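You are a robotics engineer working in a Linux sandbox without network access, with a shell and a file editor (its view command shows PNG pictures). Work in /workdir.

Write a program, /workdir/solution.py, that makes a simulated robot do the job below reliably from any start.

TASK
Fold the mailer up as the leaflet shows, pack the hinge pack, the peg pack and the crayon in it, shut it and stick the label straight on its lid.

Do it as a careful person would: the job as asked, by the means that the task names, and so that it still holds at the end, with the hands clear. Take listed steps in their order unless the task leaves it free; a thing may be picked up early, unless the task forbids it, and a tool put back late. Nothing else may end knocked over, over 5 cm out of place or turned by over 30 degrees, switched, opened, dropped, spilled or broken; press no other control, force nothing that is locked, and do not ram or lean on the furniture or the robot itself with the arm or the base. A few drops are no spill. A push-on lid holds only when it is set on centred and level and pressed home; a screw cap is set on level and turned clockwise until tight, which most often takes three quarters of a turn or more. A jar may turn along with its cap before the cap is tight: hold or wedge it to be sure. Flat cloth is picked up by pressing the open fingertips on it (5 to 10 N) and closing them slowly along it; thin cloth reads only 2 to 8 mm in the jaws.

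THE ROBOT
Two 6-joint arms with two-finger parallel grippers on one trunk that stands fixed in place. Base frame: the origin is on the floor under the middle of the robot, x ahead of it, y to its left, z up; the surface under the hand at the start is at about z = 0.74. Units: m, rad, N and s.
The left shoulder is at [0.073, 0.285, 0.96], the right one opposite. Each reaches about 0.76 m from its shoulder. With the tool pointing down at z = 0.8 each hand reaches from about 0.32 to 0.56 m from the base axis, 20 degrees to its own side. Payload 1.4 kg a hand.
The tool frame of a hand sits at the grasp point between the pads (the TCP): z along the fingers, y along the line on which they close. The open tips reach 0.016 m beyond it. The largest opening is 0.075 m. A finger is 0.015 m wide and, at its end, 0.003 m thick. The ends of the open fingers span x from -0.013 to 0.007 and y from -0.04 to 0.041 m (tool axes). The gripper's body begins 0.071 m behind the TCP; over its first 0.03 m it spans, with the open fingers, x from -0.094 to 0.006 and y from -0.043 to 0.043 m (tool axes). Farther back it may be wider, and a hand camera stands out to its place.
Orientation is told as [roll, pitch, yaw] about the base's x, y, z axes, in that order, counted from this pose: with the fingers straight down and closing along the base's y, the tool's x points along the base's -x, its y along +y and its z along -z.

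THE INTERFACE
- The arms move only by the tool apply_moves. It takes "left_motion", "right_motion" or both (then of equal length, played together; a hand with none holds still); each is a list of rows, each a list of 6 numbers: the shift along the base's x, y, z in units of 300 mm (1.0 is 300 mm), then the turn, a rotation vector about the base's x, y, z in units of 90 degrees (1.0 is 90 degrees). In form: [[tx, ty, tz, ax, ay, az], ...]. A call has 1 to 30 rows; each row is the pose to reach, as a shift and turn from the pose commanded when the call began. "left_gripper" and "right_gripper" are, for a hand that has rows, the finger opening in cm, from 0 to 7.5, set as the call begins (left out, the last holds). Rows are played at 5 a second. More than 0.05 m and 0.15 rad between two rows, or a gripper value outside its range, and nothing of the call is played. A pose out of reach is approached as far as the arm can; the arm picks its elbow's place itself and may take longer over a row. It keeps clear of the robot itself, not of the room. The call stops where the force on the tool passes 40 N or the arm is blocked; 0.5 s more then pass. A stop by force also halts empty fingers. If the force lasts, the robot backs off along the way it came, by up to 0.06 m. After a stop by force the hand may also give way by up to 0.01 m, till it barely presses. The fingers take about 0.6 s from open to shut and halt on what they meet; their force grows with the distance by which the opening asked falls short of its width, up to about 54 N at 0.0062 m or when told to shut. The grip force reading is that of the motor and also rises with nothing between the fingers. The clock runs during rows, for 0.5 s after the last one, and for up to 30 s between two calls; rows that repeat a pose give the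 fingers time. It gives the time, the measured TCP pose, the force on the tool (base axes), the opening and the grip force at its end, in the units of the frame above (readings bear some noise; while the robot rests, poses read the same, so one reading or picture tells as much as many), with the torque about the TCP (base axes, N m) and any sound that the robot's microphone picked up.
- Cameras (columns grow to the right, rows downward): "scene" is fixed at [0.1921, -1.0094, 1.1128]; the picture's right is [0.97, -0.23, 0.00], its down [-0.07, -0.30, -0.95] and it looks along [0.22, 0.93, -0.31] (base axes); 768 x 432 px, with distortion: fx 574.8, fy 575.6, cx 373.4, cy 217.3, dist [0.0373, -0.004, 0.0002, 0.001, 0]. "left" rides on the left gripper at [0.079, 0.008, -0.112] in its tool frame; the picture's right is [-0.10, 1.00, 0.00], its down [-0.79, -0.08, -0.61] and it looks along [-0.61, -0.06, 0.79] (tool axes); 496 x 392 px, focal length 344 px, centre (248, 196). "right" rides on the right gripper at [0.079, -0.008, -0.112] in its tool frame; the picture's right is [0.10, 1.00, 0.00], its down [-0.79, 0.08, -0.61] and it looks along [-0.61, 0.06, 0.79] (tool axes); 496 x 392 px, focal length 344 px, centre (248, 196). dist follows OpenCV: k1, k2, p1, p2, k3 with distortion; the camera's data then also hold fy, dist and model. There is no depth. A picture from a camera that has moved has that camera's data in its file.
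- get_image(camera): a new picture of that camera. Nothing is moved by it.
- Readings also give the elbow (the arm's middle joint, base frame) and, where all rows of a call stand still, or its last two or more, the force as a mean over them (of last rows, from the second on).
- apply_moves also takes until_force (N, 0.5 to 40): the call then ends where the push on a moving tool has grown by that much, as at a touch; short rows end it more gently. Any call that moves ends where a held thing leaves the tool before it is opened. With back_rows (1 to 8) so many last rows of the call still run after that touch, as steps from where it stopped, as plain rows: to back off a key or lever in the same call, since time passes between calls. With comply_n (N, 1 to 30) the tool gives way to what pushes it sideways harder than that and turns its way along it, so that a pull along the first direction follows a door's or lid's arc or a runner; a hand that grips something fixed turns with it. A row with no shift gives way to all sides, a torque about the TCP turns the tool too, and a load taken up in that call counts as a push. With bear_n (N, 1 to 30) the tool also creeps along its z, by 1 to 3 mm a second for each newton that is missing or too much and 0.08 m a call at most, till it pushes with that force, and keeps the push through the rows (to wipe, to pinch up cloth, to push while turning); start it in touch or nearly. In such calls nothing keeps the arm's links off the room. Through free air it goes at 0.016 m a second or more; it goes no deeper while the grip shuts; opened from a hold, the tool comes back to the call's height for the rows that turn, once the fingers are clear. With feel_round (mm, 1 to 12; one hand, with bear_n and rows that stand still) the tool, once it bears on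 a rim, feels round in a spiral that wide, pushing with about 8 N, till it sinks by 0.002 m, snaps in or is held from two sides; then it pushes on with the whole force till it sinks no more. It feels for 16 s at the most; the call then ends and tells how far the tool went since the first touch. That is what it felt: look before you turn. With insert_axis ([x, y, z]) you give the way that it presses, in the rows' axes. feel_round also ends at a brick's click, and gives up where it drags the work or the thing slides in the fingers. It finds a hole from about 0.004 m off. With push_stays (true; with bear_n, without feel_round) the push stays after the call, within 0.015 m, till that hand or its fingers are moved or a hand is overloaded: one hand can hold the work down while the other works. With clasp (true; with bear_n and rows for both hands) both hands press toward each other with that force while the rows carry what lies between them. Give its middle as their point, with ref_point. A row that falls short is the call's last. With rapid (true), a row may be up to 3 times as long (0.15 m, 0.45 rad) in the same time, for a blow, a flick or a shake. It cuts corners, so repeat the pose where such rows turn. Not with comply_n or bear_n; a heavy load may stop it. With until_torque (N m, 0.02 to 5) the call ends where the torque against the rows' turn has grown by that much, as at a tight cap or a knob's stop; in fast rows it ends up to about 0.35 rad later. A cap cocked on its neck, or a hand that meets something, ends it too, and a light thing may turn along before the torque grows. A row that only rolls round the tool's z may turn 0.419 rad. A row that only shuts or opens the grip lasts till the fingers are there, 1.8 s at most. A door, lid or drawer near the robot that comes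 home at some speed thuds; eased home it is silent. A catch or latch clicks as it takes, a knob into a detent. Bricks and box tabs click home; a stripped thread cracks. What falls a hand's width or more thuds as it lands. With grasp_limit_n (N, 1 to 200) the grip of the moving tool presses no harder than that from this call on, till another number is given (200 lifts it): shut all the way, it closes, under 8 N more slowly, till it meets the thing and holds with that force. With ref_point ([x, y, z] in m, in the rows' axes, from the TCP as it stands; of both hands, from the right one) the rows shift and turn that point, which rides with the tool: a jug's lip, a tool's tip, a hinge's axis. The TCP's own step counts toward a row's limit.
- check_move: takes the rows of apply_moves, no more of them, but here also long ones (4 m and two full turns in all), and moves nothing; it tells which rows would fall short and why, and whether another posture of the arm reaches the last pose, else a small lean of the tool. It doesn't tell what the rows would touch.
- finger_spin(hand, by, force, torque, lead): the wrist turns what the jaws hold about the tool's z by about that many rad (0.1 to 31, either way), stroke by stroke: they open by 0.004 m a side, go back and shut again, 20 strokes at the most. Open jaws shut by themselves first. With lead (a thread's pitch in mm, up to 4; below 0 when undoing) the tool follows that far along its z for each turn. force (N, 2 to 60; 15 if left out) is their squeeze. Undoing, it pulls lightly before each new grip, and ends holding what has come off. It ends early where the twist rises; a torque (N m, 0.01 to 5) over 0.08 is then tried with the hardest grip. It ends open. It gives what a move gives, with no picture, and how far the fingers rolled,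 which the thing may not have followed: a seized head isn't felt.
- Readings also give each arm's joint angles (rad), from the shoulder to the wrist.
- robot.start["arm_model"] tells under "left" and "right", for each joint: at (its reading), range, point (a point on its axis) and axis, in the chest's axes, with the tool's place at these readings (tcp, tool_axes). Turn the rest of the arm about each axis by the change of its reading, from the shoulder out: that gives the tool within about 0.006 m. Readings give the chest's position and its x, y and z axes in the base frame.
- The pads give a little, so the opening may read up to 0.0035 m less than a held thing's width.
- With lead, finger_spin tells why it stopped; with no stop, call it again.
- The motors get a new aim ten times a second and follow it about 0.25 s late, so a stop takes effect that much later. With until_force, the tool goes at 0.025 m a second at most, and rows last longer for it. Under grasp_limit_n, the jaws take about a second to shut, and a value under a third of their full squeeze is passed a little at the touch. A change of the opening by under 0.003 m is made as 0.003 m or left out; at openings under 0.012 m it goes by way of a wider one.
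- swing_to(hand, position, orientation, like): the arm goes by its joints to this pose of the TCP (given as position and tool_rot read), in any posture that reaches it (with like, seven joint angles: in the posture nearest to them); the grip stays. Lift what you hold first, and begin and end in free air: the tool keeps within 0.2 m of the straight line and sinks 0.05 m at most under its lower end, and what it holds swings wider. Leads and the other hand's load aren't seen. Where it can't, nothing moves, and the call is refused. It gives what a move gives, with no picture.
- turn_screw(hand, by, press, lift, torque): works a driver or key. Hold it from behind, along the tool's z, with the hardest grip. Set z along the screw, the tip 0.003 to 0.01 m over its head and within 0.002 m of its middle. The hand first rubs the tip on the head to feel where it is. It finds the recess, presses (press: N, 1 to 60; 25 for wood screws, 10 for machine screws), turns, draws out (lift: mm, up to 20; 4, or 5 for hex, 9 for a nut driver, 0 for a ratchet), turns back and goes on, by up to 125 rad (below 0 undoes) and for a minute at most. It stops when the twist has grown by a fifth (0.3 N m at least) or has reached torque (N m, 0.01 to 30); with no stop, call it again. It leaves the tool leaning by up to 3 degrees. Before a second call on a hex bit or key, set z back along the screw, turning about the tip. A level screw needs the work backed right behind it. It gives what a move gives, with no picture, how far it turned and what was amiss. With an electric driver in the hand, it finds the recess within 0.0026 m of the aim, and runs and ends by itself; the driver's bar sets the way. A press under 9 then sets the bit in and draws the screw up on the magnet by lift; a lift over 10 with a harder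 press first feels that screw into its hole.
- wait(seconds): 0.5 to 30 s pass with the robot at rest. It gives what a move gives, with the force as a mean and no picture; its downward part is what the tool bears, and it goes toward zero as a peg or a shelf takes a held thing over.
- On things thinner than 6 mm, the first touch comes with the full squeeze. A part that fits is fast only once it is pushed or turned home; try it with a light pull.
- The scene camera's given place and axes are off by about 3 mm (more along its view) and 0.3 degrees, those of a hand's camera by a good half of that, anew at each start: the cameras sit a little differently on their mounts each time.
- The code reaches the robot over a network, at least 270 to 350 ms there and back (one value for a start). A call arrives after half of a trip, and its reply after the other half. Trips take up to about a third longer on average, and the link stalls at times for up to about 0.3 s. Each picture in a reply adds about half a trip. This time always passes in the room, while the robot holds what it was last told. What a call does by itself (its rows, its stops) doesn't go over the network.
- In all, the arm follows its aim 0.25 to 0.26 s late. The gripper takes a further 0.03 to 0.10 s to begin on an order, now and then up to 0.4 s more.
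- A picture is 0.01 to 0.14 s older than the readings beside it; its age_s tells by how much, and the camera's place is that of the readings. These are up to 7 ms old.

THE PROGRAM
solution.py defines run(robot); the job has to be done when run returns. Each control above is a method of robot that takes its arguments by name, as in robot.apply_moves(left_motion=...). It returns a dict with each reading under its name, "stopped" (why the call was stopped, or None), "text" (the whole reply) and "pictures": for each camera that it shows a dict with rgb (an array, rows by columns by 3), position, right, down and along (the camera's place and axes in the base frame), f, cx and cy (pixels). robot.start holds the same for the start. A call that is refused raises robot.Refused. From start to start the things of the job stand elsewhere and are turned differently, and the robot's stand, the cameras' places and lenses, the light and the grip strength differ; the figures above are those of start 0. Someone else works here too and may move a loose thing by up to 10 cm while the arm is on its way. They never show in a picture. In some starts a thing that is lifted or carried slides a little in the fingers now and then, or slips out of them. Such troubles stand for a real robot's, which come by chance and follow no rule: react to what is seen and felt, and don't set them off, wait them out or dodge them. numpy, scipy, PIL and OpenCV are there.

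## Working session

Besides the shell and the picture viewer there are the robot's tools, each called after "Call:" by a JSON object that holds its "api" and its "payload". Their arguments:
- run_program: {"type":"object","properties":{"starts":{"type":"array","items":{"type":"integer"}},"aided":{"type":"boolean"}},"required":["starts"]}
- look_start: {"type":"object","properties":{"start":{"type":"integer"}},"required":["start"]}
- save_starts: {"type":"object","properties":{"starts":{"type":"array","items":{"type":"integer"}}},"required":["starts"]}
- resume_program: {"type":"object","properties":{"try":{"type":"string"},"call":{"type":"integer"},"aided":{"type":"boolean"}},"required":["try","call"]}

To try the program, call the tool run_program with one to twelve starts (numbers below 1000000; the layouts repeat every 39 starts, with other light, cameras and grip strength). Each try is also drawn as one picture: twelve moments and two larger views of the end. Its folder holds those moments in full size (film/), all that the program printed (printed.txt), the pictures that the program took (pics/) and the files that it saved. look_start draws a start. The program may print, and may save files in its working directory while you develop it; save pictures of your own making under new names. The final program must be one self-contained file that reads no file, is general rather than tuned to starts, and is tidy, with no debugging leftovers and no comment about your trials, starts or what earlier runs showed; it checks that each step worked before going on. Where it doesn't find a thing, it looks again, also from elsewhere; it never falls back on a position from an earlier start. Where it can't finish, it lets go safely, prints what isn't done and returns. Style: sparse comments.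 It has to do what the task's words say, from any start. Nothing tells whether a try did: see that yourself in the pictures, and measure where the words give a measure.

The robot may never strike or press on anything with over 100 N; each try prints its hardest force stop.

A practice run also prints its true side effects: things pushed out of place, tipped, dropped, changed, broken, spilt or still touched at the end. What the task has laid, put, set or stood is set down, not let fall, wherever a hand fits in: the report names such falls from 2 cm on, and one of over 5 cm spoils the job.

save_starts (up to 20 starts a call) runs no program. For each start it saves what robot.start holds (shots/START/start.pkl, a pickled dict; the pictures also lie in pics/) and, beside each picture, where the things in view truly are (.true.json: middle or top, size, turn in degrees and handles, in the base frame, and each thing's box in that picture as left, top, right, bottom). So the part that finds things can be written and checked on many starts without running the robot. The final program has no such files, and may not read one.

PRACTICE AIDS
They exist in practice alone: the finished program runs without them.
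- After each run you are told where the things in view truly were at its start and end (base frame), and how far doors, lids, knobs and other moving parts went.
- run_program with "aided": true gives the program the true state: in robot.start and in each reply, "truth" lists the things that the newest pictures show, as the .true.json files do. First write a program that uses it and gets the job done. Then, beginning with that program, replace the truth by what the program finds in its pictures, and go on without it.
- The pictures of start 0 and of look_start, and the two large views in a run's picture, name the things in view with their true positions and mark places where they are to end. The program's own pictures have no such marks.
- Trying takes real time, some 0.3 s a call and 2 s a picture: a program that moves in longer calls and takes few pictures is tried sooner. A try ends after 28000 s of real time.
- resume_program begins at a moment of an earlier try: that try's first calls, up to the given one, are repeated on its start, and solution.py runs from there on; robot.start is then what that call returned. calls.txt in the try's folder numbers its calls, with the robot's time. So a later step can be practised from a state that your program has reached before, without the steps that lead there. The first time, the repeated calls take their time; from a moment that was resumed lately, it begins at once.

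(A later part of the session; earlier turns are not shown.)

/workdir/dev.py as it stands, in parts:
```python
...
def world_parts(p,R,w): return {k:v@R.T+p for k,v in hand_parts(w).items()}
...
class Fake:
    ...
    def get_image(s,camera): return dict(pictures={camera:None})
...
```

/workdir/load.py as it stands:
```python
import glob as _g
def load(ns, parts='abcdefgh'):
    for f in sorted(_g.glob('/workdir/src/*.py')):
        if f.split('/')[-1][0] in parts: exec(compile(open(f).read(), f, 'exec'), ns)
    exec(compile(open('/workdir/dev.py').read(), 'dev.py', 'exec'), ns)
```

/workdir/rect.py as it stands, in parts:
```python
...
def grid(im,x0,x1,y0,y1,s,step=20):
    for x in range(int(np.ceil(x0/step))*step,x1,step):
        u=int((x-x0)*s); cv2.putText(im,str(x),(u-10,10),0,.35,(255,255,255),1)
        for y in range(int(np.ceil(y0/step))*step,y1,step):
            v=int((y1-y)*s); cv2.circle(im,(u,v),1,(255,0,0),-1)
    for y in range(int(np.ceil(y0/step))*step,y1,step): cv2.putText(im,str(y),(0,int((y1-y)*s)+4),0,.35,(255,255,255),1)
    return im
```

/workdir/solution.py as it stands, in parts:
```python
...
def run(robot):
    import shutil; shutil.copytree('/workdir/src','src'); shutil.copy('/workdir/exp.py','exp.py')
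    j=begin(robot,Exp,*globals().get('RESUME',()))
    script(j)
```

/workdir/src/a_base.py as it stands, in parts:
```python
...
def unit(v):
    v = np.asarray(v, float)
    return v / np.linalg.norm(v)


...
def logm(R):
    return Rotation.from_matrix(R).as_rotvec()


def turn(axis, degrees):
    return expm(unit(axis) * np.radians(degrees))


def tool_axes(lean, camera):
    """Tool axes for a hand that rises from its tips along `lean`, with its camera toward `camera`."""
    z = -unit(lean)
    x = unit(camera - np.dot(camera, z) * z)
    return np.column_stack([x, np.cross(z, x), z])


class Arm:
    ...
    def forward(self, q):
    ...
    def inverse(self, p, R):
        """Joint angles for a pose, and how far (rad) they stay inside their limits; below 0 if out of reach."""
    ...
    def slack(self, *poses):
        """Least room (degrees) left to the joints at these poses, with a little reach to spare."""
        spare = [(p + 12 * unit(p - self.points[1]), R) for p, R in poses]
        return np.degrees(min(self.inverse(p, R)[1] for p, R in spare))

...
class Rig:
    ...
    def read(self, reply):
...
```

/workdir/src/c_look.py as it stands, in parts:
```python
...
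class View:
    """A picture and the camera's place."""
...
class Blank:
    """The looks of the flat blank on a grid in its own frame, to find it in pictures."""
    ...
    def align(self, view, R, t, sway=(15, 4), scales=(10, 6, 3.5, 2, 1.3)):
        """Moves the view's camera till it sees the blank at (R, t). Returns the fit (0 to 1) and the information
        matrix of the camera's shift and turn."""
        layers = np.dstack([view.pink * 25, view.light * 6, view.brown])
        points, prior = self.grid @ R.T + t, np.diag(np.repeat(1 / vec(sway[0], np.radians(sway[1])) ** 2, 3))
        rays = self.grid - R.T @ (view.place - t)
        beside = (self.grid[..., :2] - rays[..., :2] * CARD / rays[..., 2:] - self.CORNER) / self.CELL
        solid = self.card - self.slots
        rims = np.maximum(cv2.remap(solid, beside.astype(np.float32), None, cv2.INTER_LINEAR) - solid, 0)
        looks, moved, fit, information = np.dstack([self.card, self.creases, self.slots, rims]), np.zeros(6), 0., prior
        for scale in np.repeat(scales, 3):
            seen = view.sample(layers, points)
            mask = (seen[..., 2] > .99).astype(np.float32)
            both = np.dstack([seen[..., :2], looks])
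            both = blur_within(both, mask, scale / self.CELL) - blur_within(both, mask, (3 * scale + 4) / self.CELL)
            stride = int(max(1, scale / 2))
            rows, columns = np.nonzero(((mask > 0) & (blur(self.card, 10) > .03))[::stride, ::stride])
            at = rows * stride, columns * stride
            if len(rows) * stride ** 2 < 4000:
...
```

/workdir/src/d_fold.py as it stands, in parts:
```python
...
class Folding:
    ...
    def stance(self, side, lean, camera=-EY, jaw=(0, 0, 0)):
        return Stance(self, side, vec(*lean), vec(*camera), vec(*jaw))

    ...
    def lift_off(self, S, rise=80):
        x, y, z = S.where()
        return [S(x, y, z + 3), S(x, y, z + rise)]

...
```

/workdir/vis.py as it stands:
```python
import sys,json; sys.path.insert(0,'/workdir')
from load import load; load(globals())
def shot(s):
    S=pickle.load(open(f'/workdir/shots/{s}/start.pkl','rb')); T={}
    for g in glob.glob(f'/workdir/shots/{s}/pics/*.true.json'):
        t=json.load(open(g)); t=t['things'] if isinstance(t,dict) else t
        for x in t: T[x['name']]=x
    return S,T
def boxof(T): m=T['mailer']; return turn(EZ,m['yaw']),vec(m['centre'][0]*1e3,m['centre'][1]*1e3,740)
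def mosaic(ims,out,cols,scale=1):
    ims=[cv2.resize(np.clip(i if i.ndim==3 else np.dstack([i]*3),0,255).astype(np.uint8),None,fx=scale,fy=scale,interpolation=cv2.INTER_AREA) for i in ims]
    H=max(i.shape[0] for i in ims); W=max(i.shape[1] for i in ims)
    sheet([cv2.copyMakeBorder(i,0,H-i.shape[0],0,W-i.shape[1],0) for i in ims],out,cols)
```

View /workdir/v/m.png

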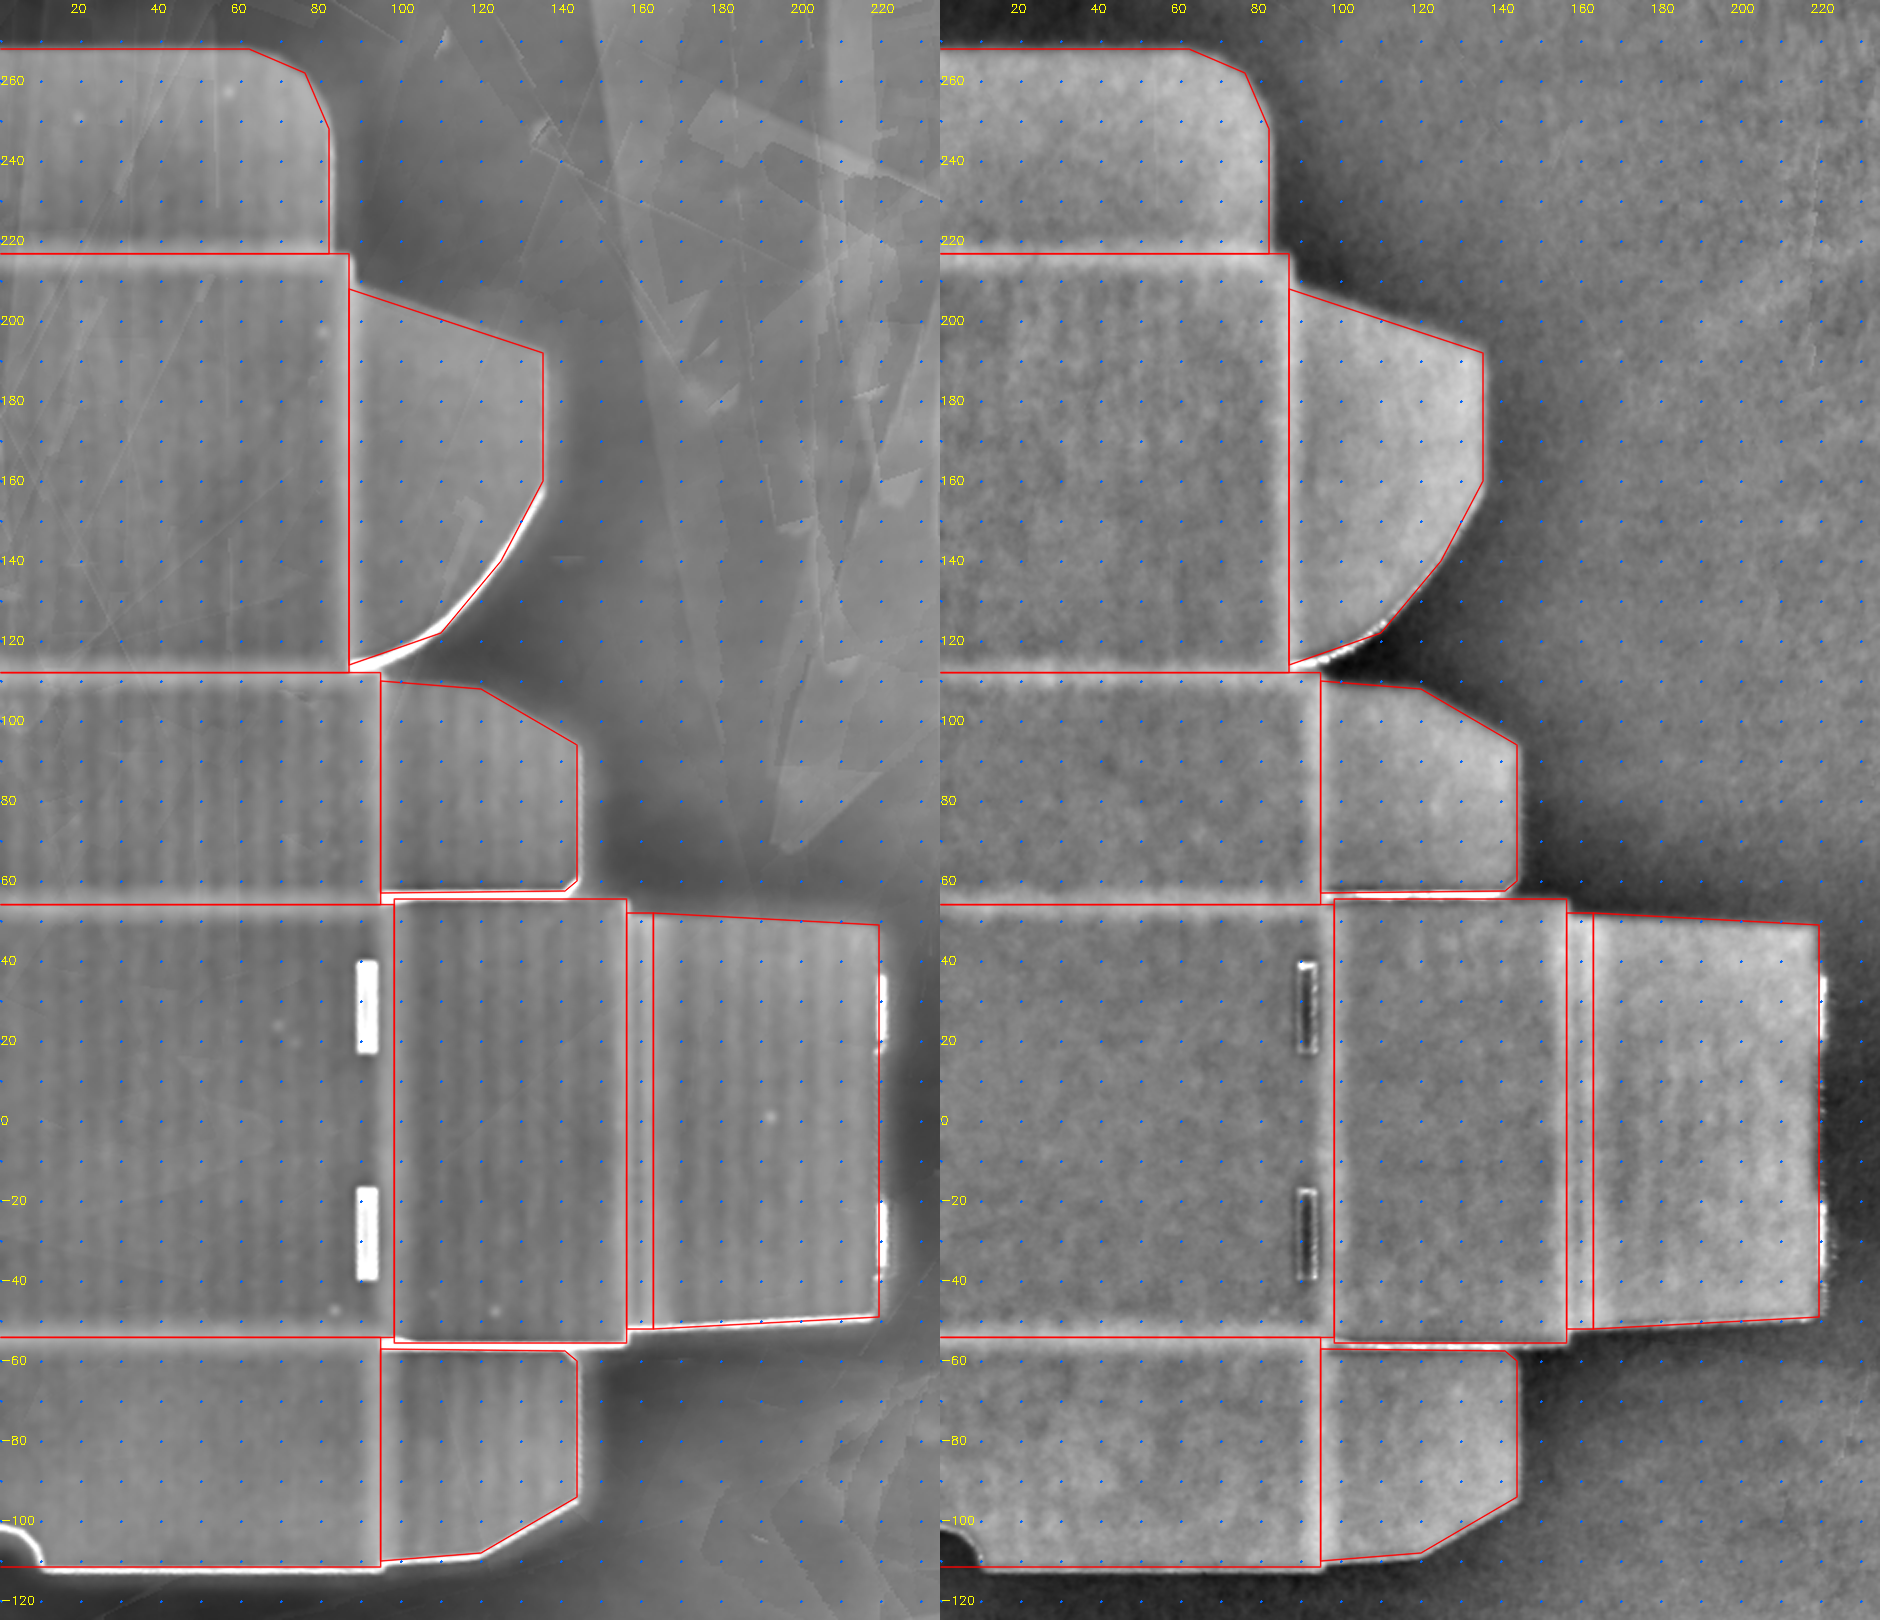

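```bash
cd /workdir
python - <<'E'
s=open('src/c_look.py').read()
a=s.index("        beside = "); b=s.index("        for scale in np.repeat")
s=s[:a]+'''
        def sunk(layer, depth):
            cells = (self.grid[..., :2] - rays[..., :2] * depth / rays[..., 2:] - self.CORNER) / self.CELL
            return cv2.remap(layer, cells.astype(np.float32), None, cv2.INTER_LINEAR)

        solid = self.card - self.slots
        looks = np.dstack([self.card, sunk(self.creases, .8), self.slots, np.maximum(sunk(solid, CARD) - solid, 0)])
        moved, fit, information = np.zeros(6), 0., prior
'''+s[b:]
open('src/c_look.py','w').write(s)
E
cat > exp.py <<'E'
class Exp(Shutting): pass
def script(j):
    r=j.rig.robot; j.R,j.t=r.box(); rng=np.random.default_rng(1)
    rest={h:(vec(250,-s*330,1000),tool_axes(EZ,-EX)) for s,h in HAND.items()}
    j.go('rest',**rest)
    for s,h in HAND.items():
        A=j.rig.arm[h]; poses=[]
        while len(poses)<22:
            lean=turn(EZ,rng.uniform(0,360))@vec(sin(a:=rng.uniform(0,62)),0,cos(a)); R=tool_axes(lean,turn(EZ,rng.uniform(0,360))@EX)
            tip=vec(rng.uniform(280,520),-s*rng.uniform(-60,230),rng.uniform(800,930)); p=tip-R@TIP
            if A.slack((p,R))<10: continue
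            P=np.vstack(list(world_parts(p,R,75).values()))
            if P[:,2].min()<795 or P[:,0].max()>570 or P[:,0].min()<190 and P[P[:,0]<190,2].min()<890 or (P[:,1]*s).max()>170: continue
            if s>0 and ((P[:,1]<-230)&(P[:,2]<850)).any(): continue
            cam=p+R@vec(79,0,-112); d=R@unit(vec(-.61,0,.79)+.15*vec(.79,0,.61))
            if d[2]>-.55: continue
            hit=j.R.T@(cam+d*(740-cam[2])/d[2]-j.t)
            if abs(hit[0])>110 or not -30<hit[1]<130: continue
            poses.append((p,R,A.inverse(p,R)[0]))
        order=[poses.pop(0)]
        while poses: order.append(poses.pop(int(np.argmin([abs(q-order[-1][2]).max() for _,_,q in poses]))))
        def goq(q1,**k):
            q0=A.inverse(*A.aim)[0]; n=int(np.degrees(abs(q1-q0).max())/6)+2
            j.go('pose',**{h:[(lambda p,R,_:(p+EZ*40*np.sin(np.pi*i/n),R))(*A.forward(q0+(q1-q0)*i/n)) for i in range(1,n+1)]},rest=2)
        for i,(p,R,q) in enumerate(order):
            goq(q); r.get_image(camera=h)
            if i in(5,15):
                for sg in(1,-1):
                    j.go('rep',**{h:[A.forward(q+sg*vec(.06,-.06,.06,.12,.12,.12))[:2],(p,R)]},rest=2); r.get_image(camera=h)
        S=j.stance(s,(.3,-.1,1)); goq(A.inverse(*S(70,-20,90))[0])
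        for f in((0,0,-3),(0,0,-25),(8,0,-25),(-8,0,-25),(0,8,-25),(0,-8,-25)):
            j.run(S,[S(70,-20,10),S(70,-20,3,vec(*f))] if f[2]==-3 else S(70,-20,3,vec(*f)),'press',grip=0,step=15,rest=3); r.get_image(camera=h)
        j.run(S,[S(70,-20,3,-10*EZ)]+j.lift_off(S,120),'off',step=15); j.go('rest',grip={h:75},**{h:rest[h]})
E
```

```text
(no output)
```

Call:
{"api": "run_program", "payload": {"starts": [25,7], "aided": true}}

```text
start 25: the program ran to its end; ended at 237 s after 136 calls; force stops 0; side effects: none; picture: runs/049_start25/film.png
truly, at the start (base frame, m): mailer middle [0.401, -0.025, 0.741], turned -102.0 degrees; hinge pack middle [0.4, 0.317, 0.75], turned -66.0 degrees; mailer inside top [0.405, -0.026, 0.743], turned -102.0 degrees; peg pack middle [0.509, 0.283, 0.749], turned 38.0 degrees; crayon middle [0.332, -0.349, 0.749], turned -53.0 degrees; label middle [0.552, -0.335, 0.815], turned -100.0 degrees; mailer right wall top middle [0.368, -0.182, 0.741], turned to 0.0 degrees (shut 90.0, open 0.0); mailer right inner wall middle [0.361, -0.213, 0.741], turned to 0.0 degrees (shut 90.0, open 0.0); mailer left front ear middle [0.346, 0.108, 0.741], turned to -0.0 degrees (shut 90.0, open 0.0); mailer right outer wall middle [0.375, -0.15, 0.741], turned to -0.0 degrees (shut 90.0, open 0.0); mailer right back ear middle [0.456, -0.158, 0.741], turned to 0.0 degrees (shut 90.0, open 0.0); mailer right front ear middle [0.297, -0.124, 0.741], turned to -0.0 degrees (shut 90.0, open 0.0); mailer left outer wall middle [0.428, 0.099, 0.741], turned to -0.0 degrees (shut 90.0, open 0.0); mailer left wall top middle [0.435, 0.131, 0.741], turned to 0.0 degrees (shut 90.0, open 0.0); mailer front wall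 middle [0.32, -0.008, 0.741], turned to 0.0 degrees (shut 90.0, open 0.0); mailer left inner wall middle [0.441, 0.162, 0.741], turned to 0.0 degrees (shut 90.0, open 0.0)
truly, at the end (base frame, m): mailer middle [0.401, -0.025, 0.742], turned -102.0 degrees; hinge pack middle [0.4, 0.317, 0.75], turned -66.0 degrees; mailer inside top [0.405, -0.026, 0.743], turned -102.0 degrees; peg pack middle [0.509, 0.283, 0.749], turned 38.0 degrees; crayon middle [0.332, -0.349, 0.749], turned -53.0 degrees; label middle [0.552, -0.335, 0.815], turned -100.0 degrees; mailer right inner wall middle [0.361, -0.213, 0.742], turned to -0.0 degrees (shut 90.0, open 0.0); mailer right wall top middle [0.368, -0.182, 0.742], turned to -0.0 degrees (shut 90.0, open 0.0); mailer right front ear middle [0.297, -0.124, 0.742], turned to 0.0 degrees (shut 90.0, open 0.0); mailer right outer wall middle [0.375, -0.15, 0.742], turned to 0.0 degrees (shut 90.0, open 0.0); mailer left front ear middle [0.346, 0.108, 0.742], turned to 0.0 degrees (shut 90.0, open 0.0); mailer left inner wall middle [0.441, 0.162, 0.742], turned to -0.0 degrees (shut 90.0, open 0.0); mailer right back ear middle [0.456, -0.158, 0.742], turned to 0.0 degrees (shut 90.0, open 0.0); mailer left wall top middle [0.434, 0.131, 0.742], turned to -0.0 degrees (shut 90.0, open 0.0); mailer left outer wall middle [0.428, 0.099, 0.742], turned to 0.0 degrees (shut 90.0, open 0.0); label feeder middle [0.59, -0.342, 0.777], turned -100.0 degrees
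truly, parts that move: mailer right wall top turns from 90 (shut) to 0 (open) degrees: 0 at the start, 0 to 0 on the way, -0 at the end; mailer right inner wall turns from 90 (shut) to 0 (open) degrees: 0 at the start, 0 to 0 on the way, -0 at the end; mailer left front ear turns from 90 (shut) to 0 (open) degrees: -0 at the start, -0 to -0 on the way, 0 at the end; mailer right outer wall turns from 90 (shut) to 0 (open) degrees: -0 at the start, -0 to -0 on the way, 0 at the end; mailer right back ear turns from 90 (shut) to 0 (open) degrees: 0 at the start, 0 to 0 on the way, 0 at the end; mailer right front ear turns from 90 (shut) to 0 (open) degrees: -0 at the start, -0 to -0 on the way, 0 at the end; mailer left outer wall turns from 90 (shut) to 0 (open) degrees: -0 at the start, -0 to -0 on the way, 0 at the end; mailer left wall top turns from 90 (shut) to 0 (open) degrees: 0 at the start, 0 to 0 on the way, -0 at the end

start 7: the program ran to its end; ended at 226 s after 135 calls; force stops 0; side effects: none; picture: runs/049_start7/film.png
truly, at the start (base frame, m): mailer middle [0.403, -0.098, 0.741], turned -94.0 degrees; hinge pack middle [0.328, 0.165, 0.75], turned -69.0 degrees; mailer inside top [0.407, -0.099, 0.743], turned -94.0 degrees; peg pack middle [0.464, 0.249, 0.749], turned 127.0 degrees; crayon middle [0.336, -0.391, 0.749], turned 167.0 degrees; label middle [0.568, -0.381, 0.815], turned -106.0 degrees; mailer left front ear middle [0.33, 0.026, 0.741], turned to -0.0 degrees (shut 90.0, open 0.0); mailer left outer wall middle [0.412, 0.029, 0.741], turned to -0.0 degrees (shut 90.0, open 0.0); mailer left wall top middle [0.415, 0.061, 0.741], turned to 0.0 degrees (shut 90.0, open 0.0); mailer front wall middle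 [0.32, -0.092, 0.741], turned to 0.0 degrees (shut 90.0, open 0.0); mailer left inner wall middle [0.417, 0.093, 0.741], turned to 0.0 degrees (shut 90.0, open 0.0); mailer right front ear middle [0.312, -0.21, 0.741], turned to -0.0 degrees (shut 90.0, open 0.0); mailer right outer wall middle [0.393, -0.225, 0.741], turned to -0.0 degrees (shut 90.0, open 0.0); mailer right wall top middle [0.391, -0.258, 0.741], turned to 0.0 degrees (shut 90.0, open 0.0); mailer right inner wall middle [0.388, -0.289, 0.741], turned to 0.0 degrees (shut 90.0, open 0.0); mailer left back ear middle [0.493, 0.014, 0.741], turned to 0.0 degrees (shut 90.0, open 0.0)
truly, at the end (base frame, m): mailer middle [0.402, -0.098, 0.742], turned -94.0 degrees; hinge pack middle [0.328, 0.165, 0.75], turned -69.0 degrees; mailer inside top [0.406, -0.099, 0.743], turned -94.0 degrees; crayon middle [0.336, -0.391, 0.749], turned 167.0 degrees; label middle [0.568, -0.381, 0.815], turned -106.0 degrees; mailer right front ear middle [0.312, -0.211, 0.742], turned to 0.0 degrees (shut 90.0, open 0.0); mailer right inner wall middle [0.388, -0.289, 0.742], turned to -0.0 degrees (shut 90.0, open 0.0); mailer right wall top middle [0.39, -0.258, 0.742], turned to -0.0 degrees (shut 90.0, open 0.0); mailer right outer wall middle [0.393, -0.225, 0.742], turned to 0.0 degrees (shut 90.0, open 0.0); mailer front wall middle [0.319, -0.092, 0.742], turned to 0.0 degrees (shut 90.0, open 0.0); mailer right back ear middle [0.475, -0.223, 0.742], turned to 0.0 degrees (shut 90.0, open 0.0); mailer left inner wall middle [0.416, 0.093, 0.742], turned to -0.0 degrees (shut 90.0, open 0.0); mailer left front ear middle [0.329, 0.026, 0.742], turned to 0.0 degrees (shut 90.0, open 0.0); mailer left wall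 top middle [0.414, 0.061, 0.742], turned to -0.0 degrees (shut 90.0, open 0.0); mailer back wall middle [0.485, -0.104, 0.741], turned to -0.0 degrees (shut 90.0, open 0.0); mailer right lid wing middle [0.559, -0.218, 0.742], turned to 0.0 degrees (shut 90.0, open 0.0)
truly, parts that move: mailer left front ear turns from 90 (shut) to 0 (open) degrees: -0 at the start, -0 to -0 on the way, 0 at the end; mailer left outer wall turns from 90 (shut) to 0 (open) degrees: -0 at the start, -0 to -0 on the way, 0 at the end; mailer left wall top turns from 90 (shut) to 0 (open) degrees: 0 at the start, 0 to 0 on the way, -0 at the end; mailer front wall turns from 90 (shut) to 0 (open) degrees: 0 at the start, 0 to 0 on the way, 0 at the end; mailer left inner wall turns from 90 (shut) to 0 (open) degrees: 0 at the start, 0 to 0 on the way, -0 at the end; mailer right front ear turns from 90 (shut) to 0 (open) degrees: -0 at the start, -0 to -0 on the way, 0 at the end; mailer right outer wall turns from 90 (shut) to 0 (open) degrees: -0 at the start, -0 to -0 on the way, 0 at the end; mailer right wall top turns from 90 (shut) to 0 (open) degrees: 0 at the start, 0 to 0 on the way, -0 at the end
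```

```bash
cd /workdir; ls -ld --time-style=full-iso runs/049* runs/050* runs/049*/exp.py runs/050*/exp.py runs/049*/log.txt runs/050*/log.txt; grep -v img runs/049*/log.txt | grep -E "stopped|reach|press" | cut -c1-170 | head -20
```

```text
drwxr-xr-x 5 agent agent 4096 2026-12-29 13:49:16.323728952 +0000 runs/049_start25
-rw-r--r-- 1 agent agent 2171 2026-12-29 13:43:46.565285778 +0000 runs/049_start25/exp.py
-rw-r--r-- 1 agent agent 6706 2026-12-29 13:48:59.403729712 +0000 runs/049_start25/log.txt
drwxr-xr-x 5 agent agent 4096 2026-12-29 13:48:58.955729732 +0000 runs/049_start7
-rw-r--r-- 1 agent agent 2171 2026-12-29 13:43:46.543085611 +0000 runs/049_start7/exp.py
-rw-r--r-- 1 agent agent 6510 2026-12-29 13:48:49.459730159 +0000 runs/049_start7/log.txt
runs/049_start25/log.txt:55 press t92 L(-73,-23,3) d(1,3,9) F(-0,0,4) g0  M401,-25,-102 
runs/049_start25/log.txt:57 press t96 L(-74,-25,-0) d(32,49,63) F(-2,-1,26) g0  M401,-25,-102 
runs/049_start25/log.txt:59 press t98 L(-79,-26,-2) d(63,56,65) F(5,-0,25) g0  M401,-25,-102 
runs/049_start25/log.txt:61 press t102 L(-71,-26,1) d(-2,44,57) F(-9,-0,27) g0  M401,-25,-102 
runs/049_start25/log.txt:63 press t104 L(-75,-21,1) d(27,-8,54) F(-0,-7,24) g0  M401,-25,-102 
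runs/049_start25/log.txt:65 press t108 L(-76,-33,-5) d(35,100,57) F(-3,6,28) g0  M401,-25,-102 
runs/049_start25/log.txt:123 press t214 R(74,-23,2) d(-3,2,7) F(0,-0,2) g0  M401,-25,-102 
runs/049_start25/log.txt:125 press t217 R(77,-25,-1) d(-50,41,48) F(3,-1,26) g0  M401,-25,-102 
runs/049_start25/log.txt:127 press t220 R(83,-27,-5) d(-85,56,49) F(-3,-1,26) g0  M401,-25,-102 
runs/049_start25/log.txt:129 press t223 R(74,-25,1) d(-12,26,40) F(9,-2,27) g0  M401,-25,-102 
runs/049_start25/log.txt:131 press t226 R(76,-21,1) d(-38,-10,43) F(1,-7,25) g0  M401,-25,-102 
runs/049_start25/log.txt:133 press t230 R(81,-31,-5) d(-62,87,43) F(4,7,30) g0  M401,-25,-102 
runs/049_start7/log.txt:55 press t93 L(-71,-21,6) d(6,5,14) F(-0,-1,5) g0  M403,-98,-94 
runs/049_start7/log.txt:57 press t96 L(-73,-25,-1) d(57,52,76) F(-1,1,26) g0  M403,-98,-94 
runs/049_start7/log.txt:59 press t99 L(-78,-25,-3) d(94,64,79) F(6,1,26) g0  M403,-98,-94 
runs/049_start7/log.txt:61 press t102 L(-69,-24,2) d(18,45,68) F(-9,2,27) g0  M403,-98,-94 
runs/049_start7/log.txt:63 press t105 L(-75,-19,1) d(48,1,70) F(-0,-4,25) g0  M403,-98,-94 
runs/049_start7/log.txt:65 press t108 L(-72,-30,-3) d(67,101,73) F(-1,9,27) g0  M403,-98,-94 
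runs/049_start7/log.txt:122 press t204 R(71,-22,5) d(-3,3,8) F(0,0,4) g0  M402,-98,-94 
runs/049_start7/log.txt:124 press t207 R(72,-23,1) d(-31,41,44) F(0,0,24) g0  M402,-98,-94 ls: cannot access 'runs/050*': No such file or directory
ls: cannot access 'runs/050*/exp.py': No such file or directory
ls: cannot access 'runs/050*/log.txt': No such file or directory
```

```bash
cd /workdir; cat > /tmp/c1.py <<'E'
exec(open('/workdir/vis.py').read())
B=Blank(); run=sys.argv[1]; out=[]
for f in sorted(glob.glob(f'/workdir/runs/{run}/p*_*.pkl')):
    d=pickle.load(open(f,'rb')); h=f[:-4].split('_')[-1]; R,t=boxof(d['T']); V=View(d['pic']); p0,A0=V.place,V.axes
    fit,I=B.align(V,R,t,scales=(14,10,6,3.5,2,1.3)); L=d['last']
    out.append(dict(n=d['n'],h=h,fit=fit,I=I,p0=p0,A0=A0,p1=V.place,A1=V.axes,q=np.array(L[h+'_joint angles'])[JOINTS],F=np.array(L[h+'_force']),M=np.array(L[h+'_wrist_torque'])*1e3,
        p=np.array(L[h+'_position'])*1e3,R=Rotation.from_euler('xyz',L[h+'_tool_rot']).as_matrix()@TOOL_DOWN,box=(R,t)))
pickle.dump(out,open(f'/workdir/v/cal_{run}.pkl','wb'))
E
export OMP_NUM_THREADS=1; python /tmp/c1.py 049_start25 & python /tmp/c1.py 049_start7; wait
cat > /tmp/c2.py <<'E'
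exec(open('/workdir/vis.py').read())
run=sys.argv[1]; S,T=shot(int(run.split('start')[1])%39); D=pickle.load(open(f'/workdir/v/cal_{run}.pkl','rb'))
for d in D:
    if d['h']!=sys.argv[2]: continue
    A=Arm(S['arm_model'][d['h']],vec(0,0,960)); p,R,J=A.forward(d['q']); Q=d['A1']@d['A0'].T; e=d['p1']+Q@(d['p']-d['p0'])-d['p']; w=logm(Q)
    sd=np.sqrt(np.diag(np.linalg.inv(d['I']+1e-9*np.eye(6))))
    print(d['n'],f"{d['fit']:.2f} sd{sd[:3].max():.1f}",np.degrees(d['q']).round().astype(int),'e',e,'w',np.degrees(w),'dq',np.degrees(np.linalg.solve(J,np.r_[e,w])),'fk',(p-d['p']).round().astype(int))
E
python /tmp/c2.py 049_start25 right
```

```text
71 0.70 sd1.0 [ 54  39  83  69 122 -98] e [-2.6 10.2  4.6] w [ 1.2 -3.1  1.1] dq [ 1.7 -1.1  1.4 -2.5  1.6  1. ] fk [0 0 0]
73 0.61 sd0.8 [ 45  34  75  54 108 -77] e [-0.9  9.1  6.9] w [ 0.3 -2.5  1.4] dq [ 1.3 -1.   1.  -2.1  1.5 -0.5] fk [0 0 0]
75 0.40 sd1.2 [ 39  43  74  63 122 -70] e [-0.1  8.   6.5] w [ 0.5 -2.1  1.3] dq [ 1.1 -1.5  1.4 -2.   0.9 -0.3] fk [0 0 0]
77 0.52 sd0.5 [ 32  46  62  61  92 -64] e [0.6 7.4 4.6] w [-0.1 -3.1  1.5] dq [ 1.3 -2.3  3.6 -3.9  1.6 -0.6] fk [0 1 0]
79 0.66 sd0.4 [ 23  40  69  71  89 -61] e [1.4 6.2 3.5] w [-0.6 -3.4  1.6] dq [ 1.5 -2.5  3.5 -3.8  1.9 -0.2] fk [0 0 0]
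81 0.43 sd0.3 [ 16  37  78  67  80 -79] e [2.  4.4 3.2] w [-1.  -3.5  1.6] dq [ 1.3 -2.7  3.5 -3.9  1.9 -0.2] fk [0 0 0]
83 0.64 sd0.3 [ 16  37  78  67  80 -79] e [2.1 4.7 3.3] w [-1.  -3.5  1.6] dq [ 1.3 -2.6  3.4 -3.9  1.9 -0.2] fk [0 0 0]
85 0.43 sd0.3 [ 15  38  78  67  79 -79] e [2.6 3.1 3.1] w [-0.9 -3.5  1.4] dq [ 1.1 -2.6  3.4 -3.9  1.8 -0.3] fk [0 0 0]
87 0.60 sd0.4 [ 26  52  65  64  61 -57] e [ 3.8  3.5 -1.6] w [-0.2 -3.6  1.8] dq [ 0.9 -1.7  2.8 -3.8  1.7 -1.1] fk [ 0 -1  0]
89 0.46 sd0.4 [ 25  37  69  71  85 -34] e [1.  5.7 1. ] w [-0.3 -3.4  1.5] dq [ 1.4 -2.6  3.7 -4.1  1.7 -0.2] fk [0 0 0]
91 0.44 sd0.4 [ 24  36  69  76  90 -12] e [0.2 5.3 0.3] w [-0.2 -3.3  1.6] dq [ 1.4 -2.7  3.8 -4.1  1.6 -0.1] fk [0 0 0]
93 0.54 sd0.4 [ 44  32  80  54 105   6] e [-1.3  7.9  3.5] w [-0.  -3.1  0.9] dq [ 1.7 -1.3  1.7 -2.5  2.3  0.3] fk [0 0 1]
95 0.60 sd0.3 [ 64  30 112  50 139 -29] e [-4.5 10.1  2.6] w [ 1.2 -2.7  1.1] dq [ 2.1  0.1 -0.2 -0.5  1.7  2.2] fk [0 0 0]
97 0.48 sd0.5 [ 47  26  89  56 104 -31] e [-0.8  9.2  3. ] w [ 0.4 -3.2  1.3] dq [ 1.9 -1.2  1.6 -2.8  2.1  0.2] fk [0 0 0]
99 0.59 sd0.3 [ 43  15 108  39  98  48] e [-3.7  7.8  4.5] w [ 0.  -3.4  0.9] dq [ 2.4 -1.8  1.6 -2.3  2.7  0.7] fk [0 0 0]
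101 0.53 sd0.4 [45 21 89 66 94 53] e [-2.   7.9  0.6] w [ 0.4 -3.6  1. ] dq [ 2.2 -1.7  1.8 -2.9  2.4  1. ] fk [0 0 0]
103 0.58 sd0.6 [31 37 67 76 84 73] e [-2.3  6.9  0.3] w [-0.4 -3.5  1.5] dq [ 1.8 -2.3  3.1 -3.6  2.1  0.3] fk [0 1 0]
105 0.57 sd0.5 [27 45 65 68 89 74] e [-2.6  5.9  1.2] w [-0.2 -3.4  1.5] dq [ 1.5 -3.   4.6 -4.5  1.7 -0.1] fk [0 0 0]
107 0.61 sd0.5 [27 45 66 68 90 74] e [-2.6  5.4  0.8] w [-0.2 -3.5  1.6] dq [ 1.4 -3.1  4.9 -4.7  1.8 -0.2] fk [0 0 0]
109 0.51 sd0.5 [27 46 65 68 89 73] e [-1.1  4.2  0.5] w [-0.3 -3.3  1.3] dq [ 1.2 -2.8  4.4 -4.4  1.8 -0.1] fk [0 0 0]
111 0.57 sd0.4 [38 54 54 74 87 72] e [-1.7  5.9 -0.9] w [-0.  -3.6  1.3] dq [ 1.5 -2.8  4.7 -4.8  2.2  0.3] fk [0 0 0]
113 0.53 sd0.6 [35 58 59 65 75 79] e [-3.   6.  -1.9] w [-0.  -3.7  1.5] dq [ 1.5 -2.7  4.6 -4.9  2.2  0. ] fk [0 0 0]
115 0.35 sd0.8 [18 50 67 64 89 99] e [-0.5  5.   2.8] w [ 0.1 -2.5  1.1] dq [ 0.8 -2.4  3.6 -3.6  0.7 -0.3] fk [0 0 0]
117 0.48 sd1.1 [ 11  35  79  63  62 100] e [-2.8  6.1  1.2] w [-1.6 -3.5  1.1] dq [ 1.5 -2.6  3.1 -3.8  2.3  0.3] fk [0 0 0]
119 0.46 sd0.7 [28 46 62 72 90 52] e [-1.2  4.9  0.6] w [-0.3 -3.3  1.2] dq [ 1.3 -2.8  4.2 -4.1  1.8  0.1] fk [0 0 0]
121 0.70 sd0.3 [ 13  -7 156  -4  63  78] e [-3.3  2.7  5.1] w [-1.2 -4.   0.2] dq [ 1.9 -3.8  2.4 -2.3  2.6  0.3] fk [0 0 0]
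124 0.81 sd0.2 [ 25  34 117  15  80  39] e [-0.6  3.1  2.6] w [-0.5 -3.7  1. ] dq [ 1.4 -2.2  3.  -3.9  2.1 -0.1] fk [0 0 0]
126 0.09 sd3.0 [ 25  34 117  15  81  39] e [  2.9   9.  -15.5] w [ 1.4 -2.1  0.8] dq [ 0.9  2.3  1.4 -6.2 -0.3  0.3] fk [0 0 1]
128 0.18 sd1.6 [ 25  35 118  16  81  39] e [ 11.5  20.3 -18.9] w [ 4.9 -0.2  2.8] dq [ 0.2  5.8 -3.1 -4.7 -4.8 -1.7] fk [0 0 0]
130 0.80 sd0.2 [ 25  34 117  15  80  39] e [1.1 2.9 3.7] w [-0.1 -3.8  0.8] dq [ 1.1 -2.3  2.9 -4.   1.8 -0.1] fk [0 0 0]
132 0.81 sd0.2 [ 25  34 117  15  80  39] e [-2.5  6.   4.3] w [ 0.1 -3.4  1.3] dq [ 1.6 -2.4  3.1 -3.8  1.4 -0. ] fk [0 0 0]
134 0.18 sd1.5 [ 25  35 118  16  80  39] e [ 15.6  17.7 -19.6] w [ 4.5 -1.1  2.6] dq [-0.1  5.9 -3.  -5.3 -4.1 -1.9] fk [0 0 0]
```

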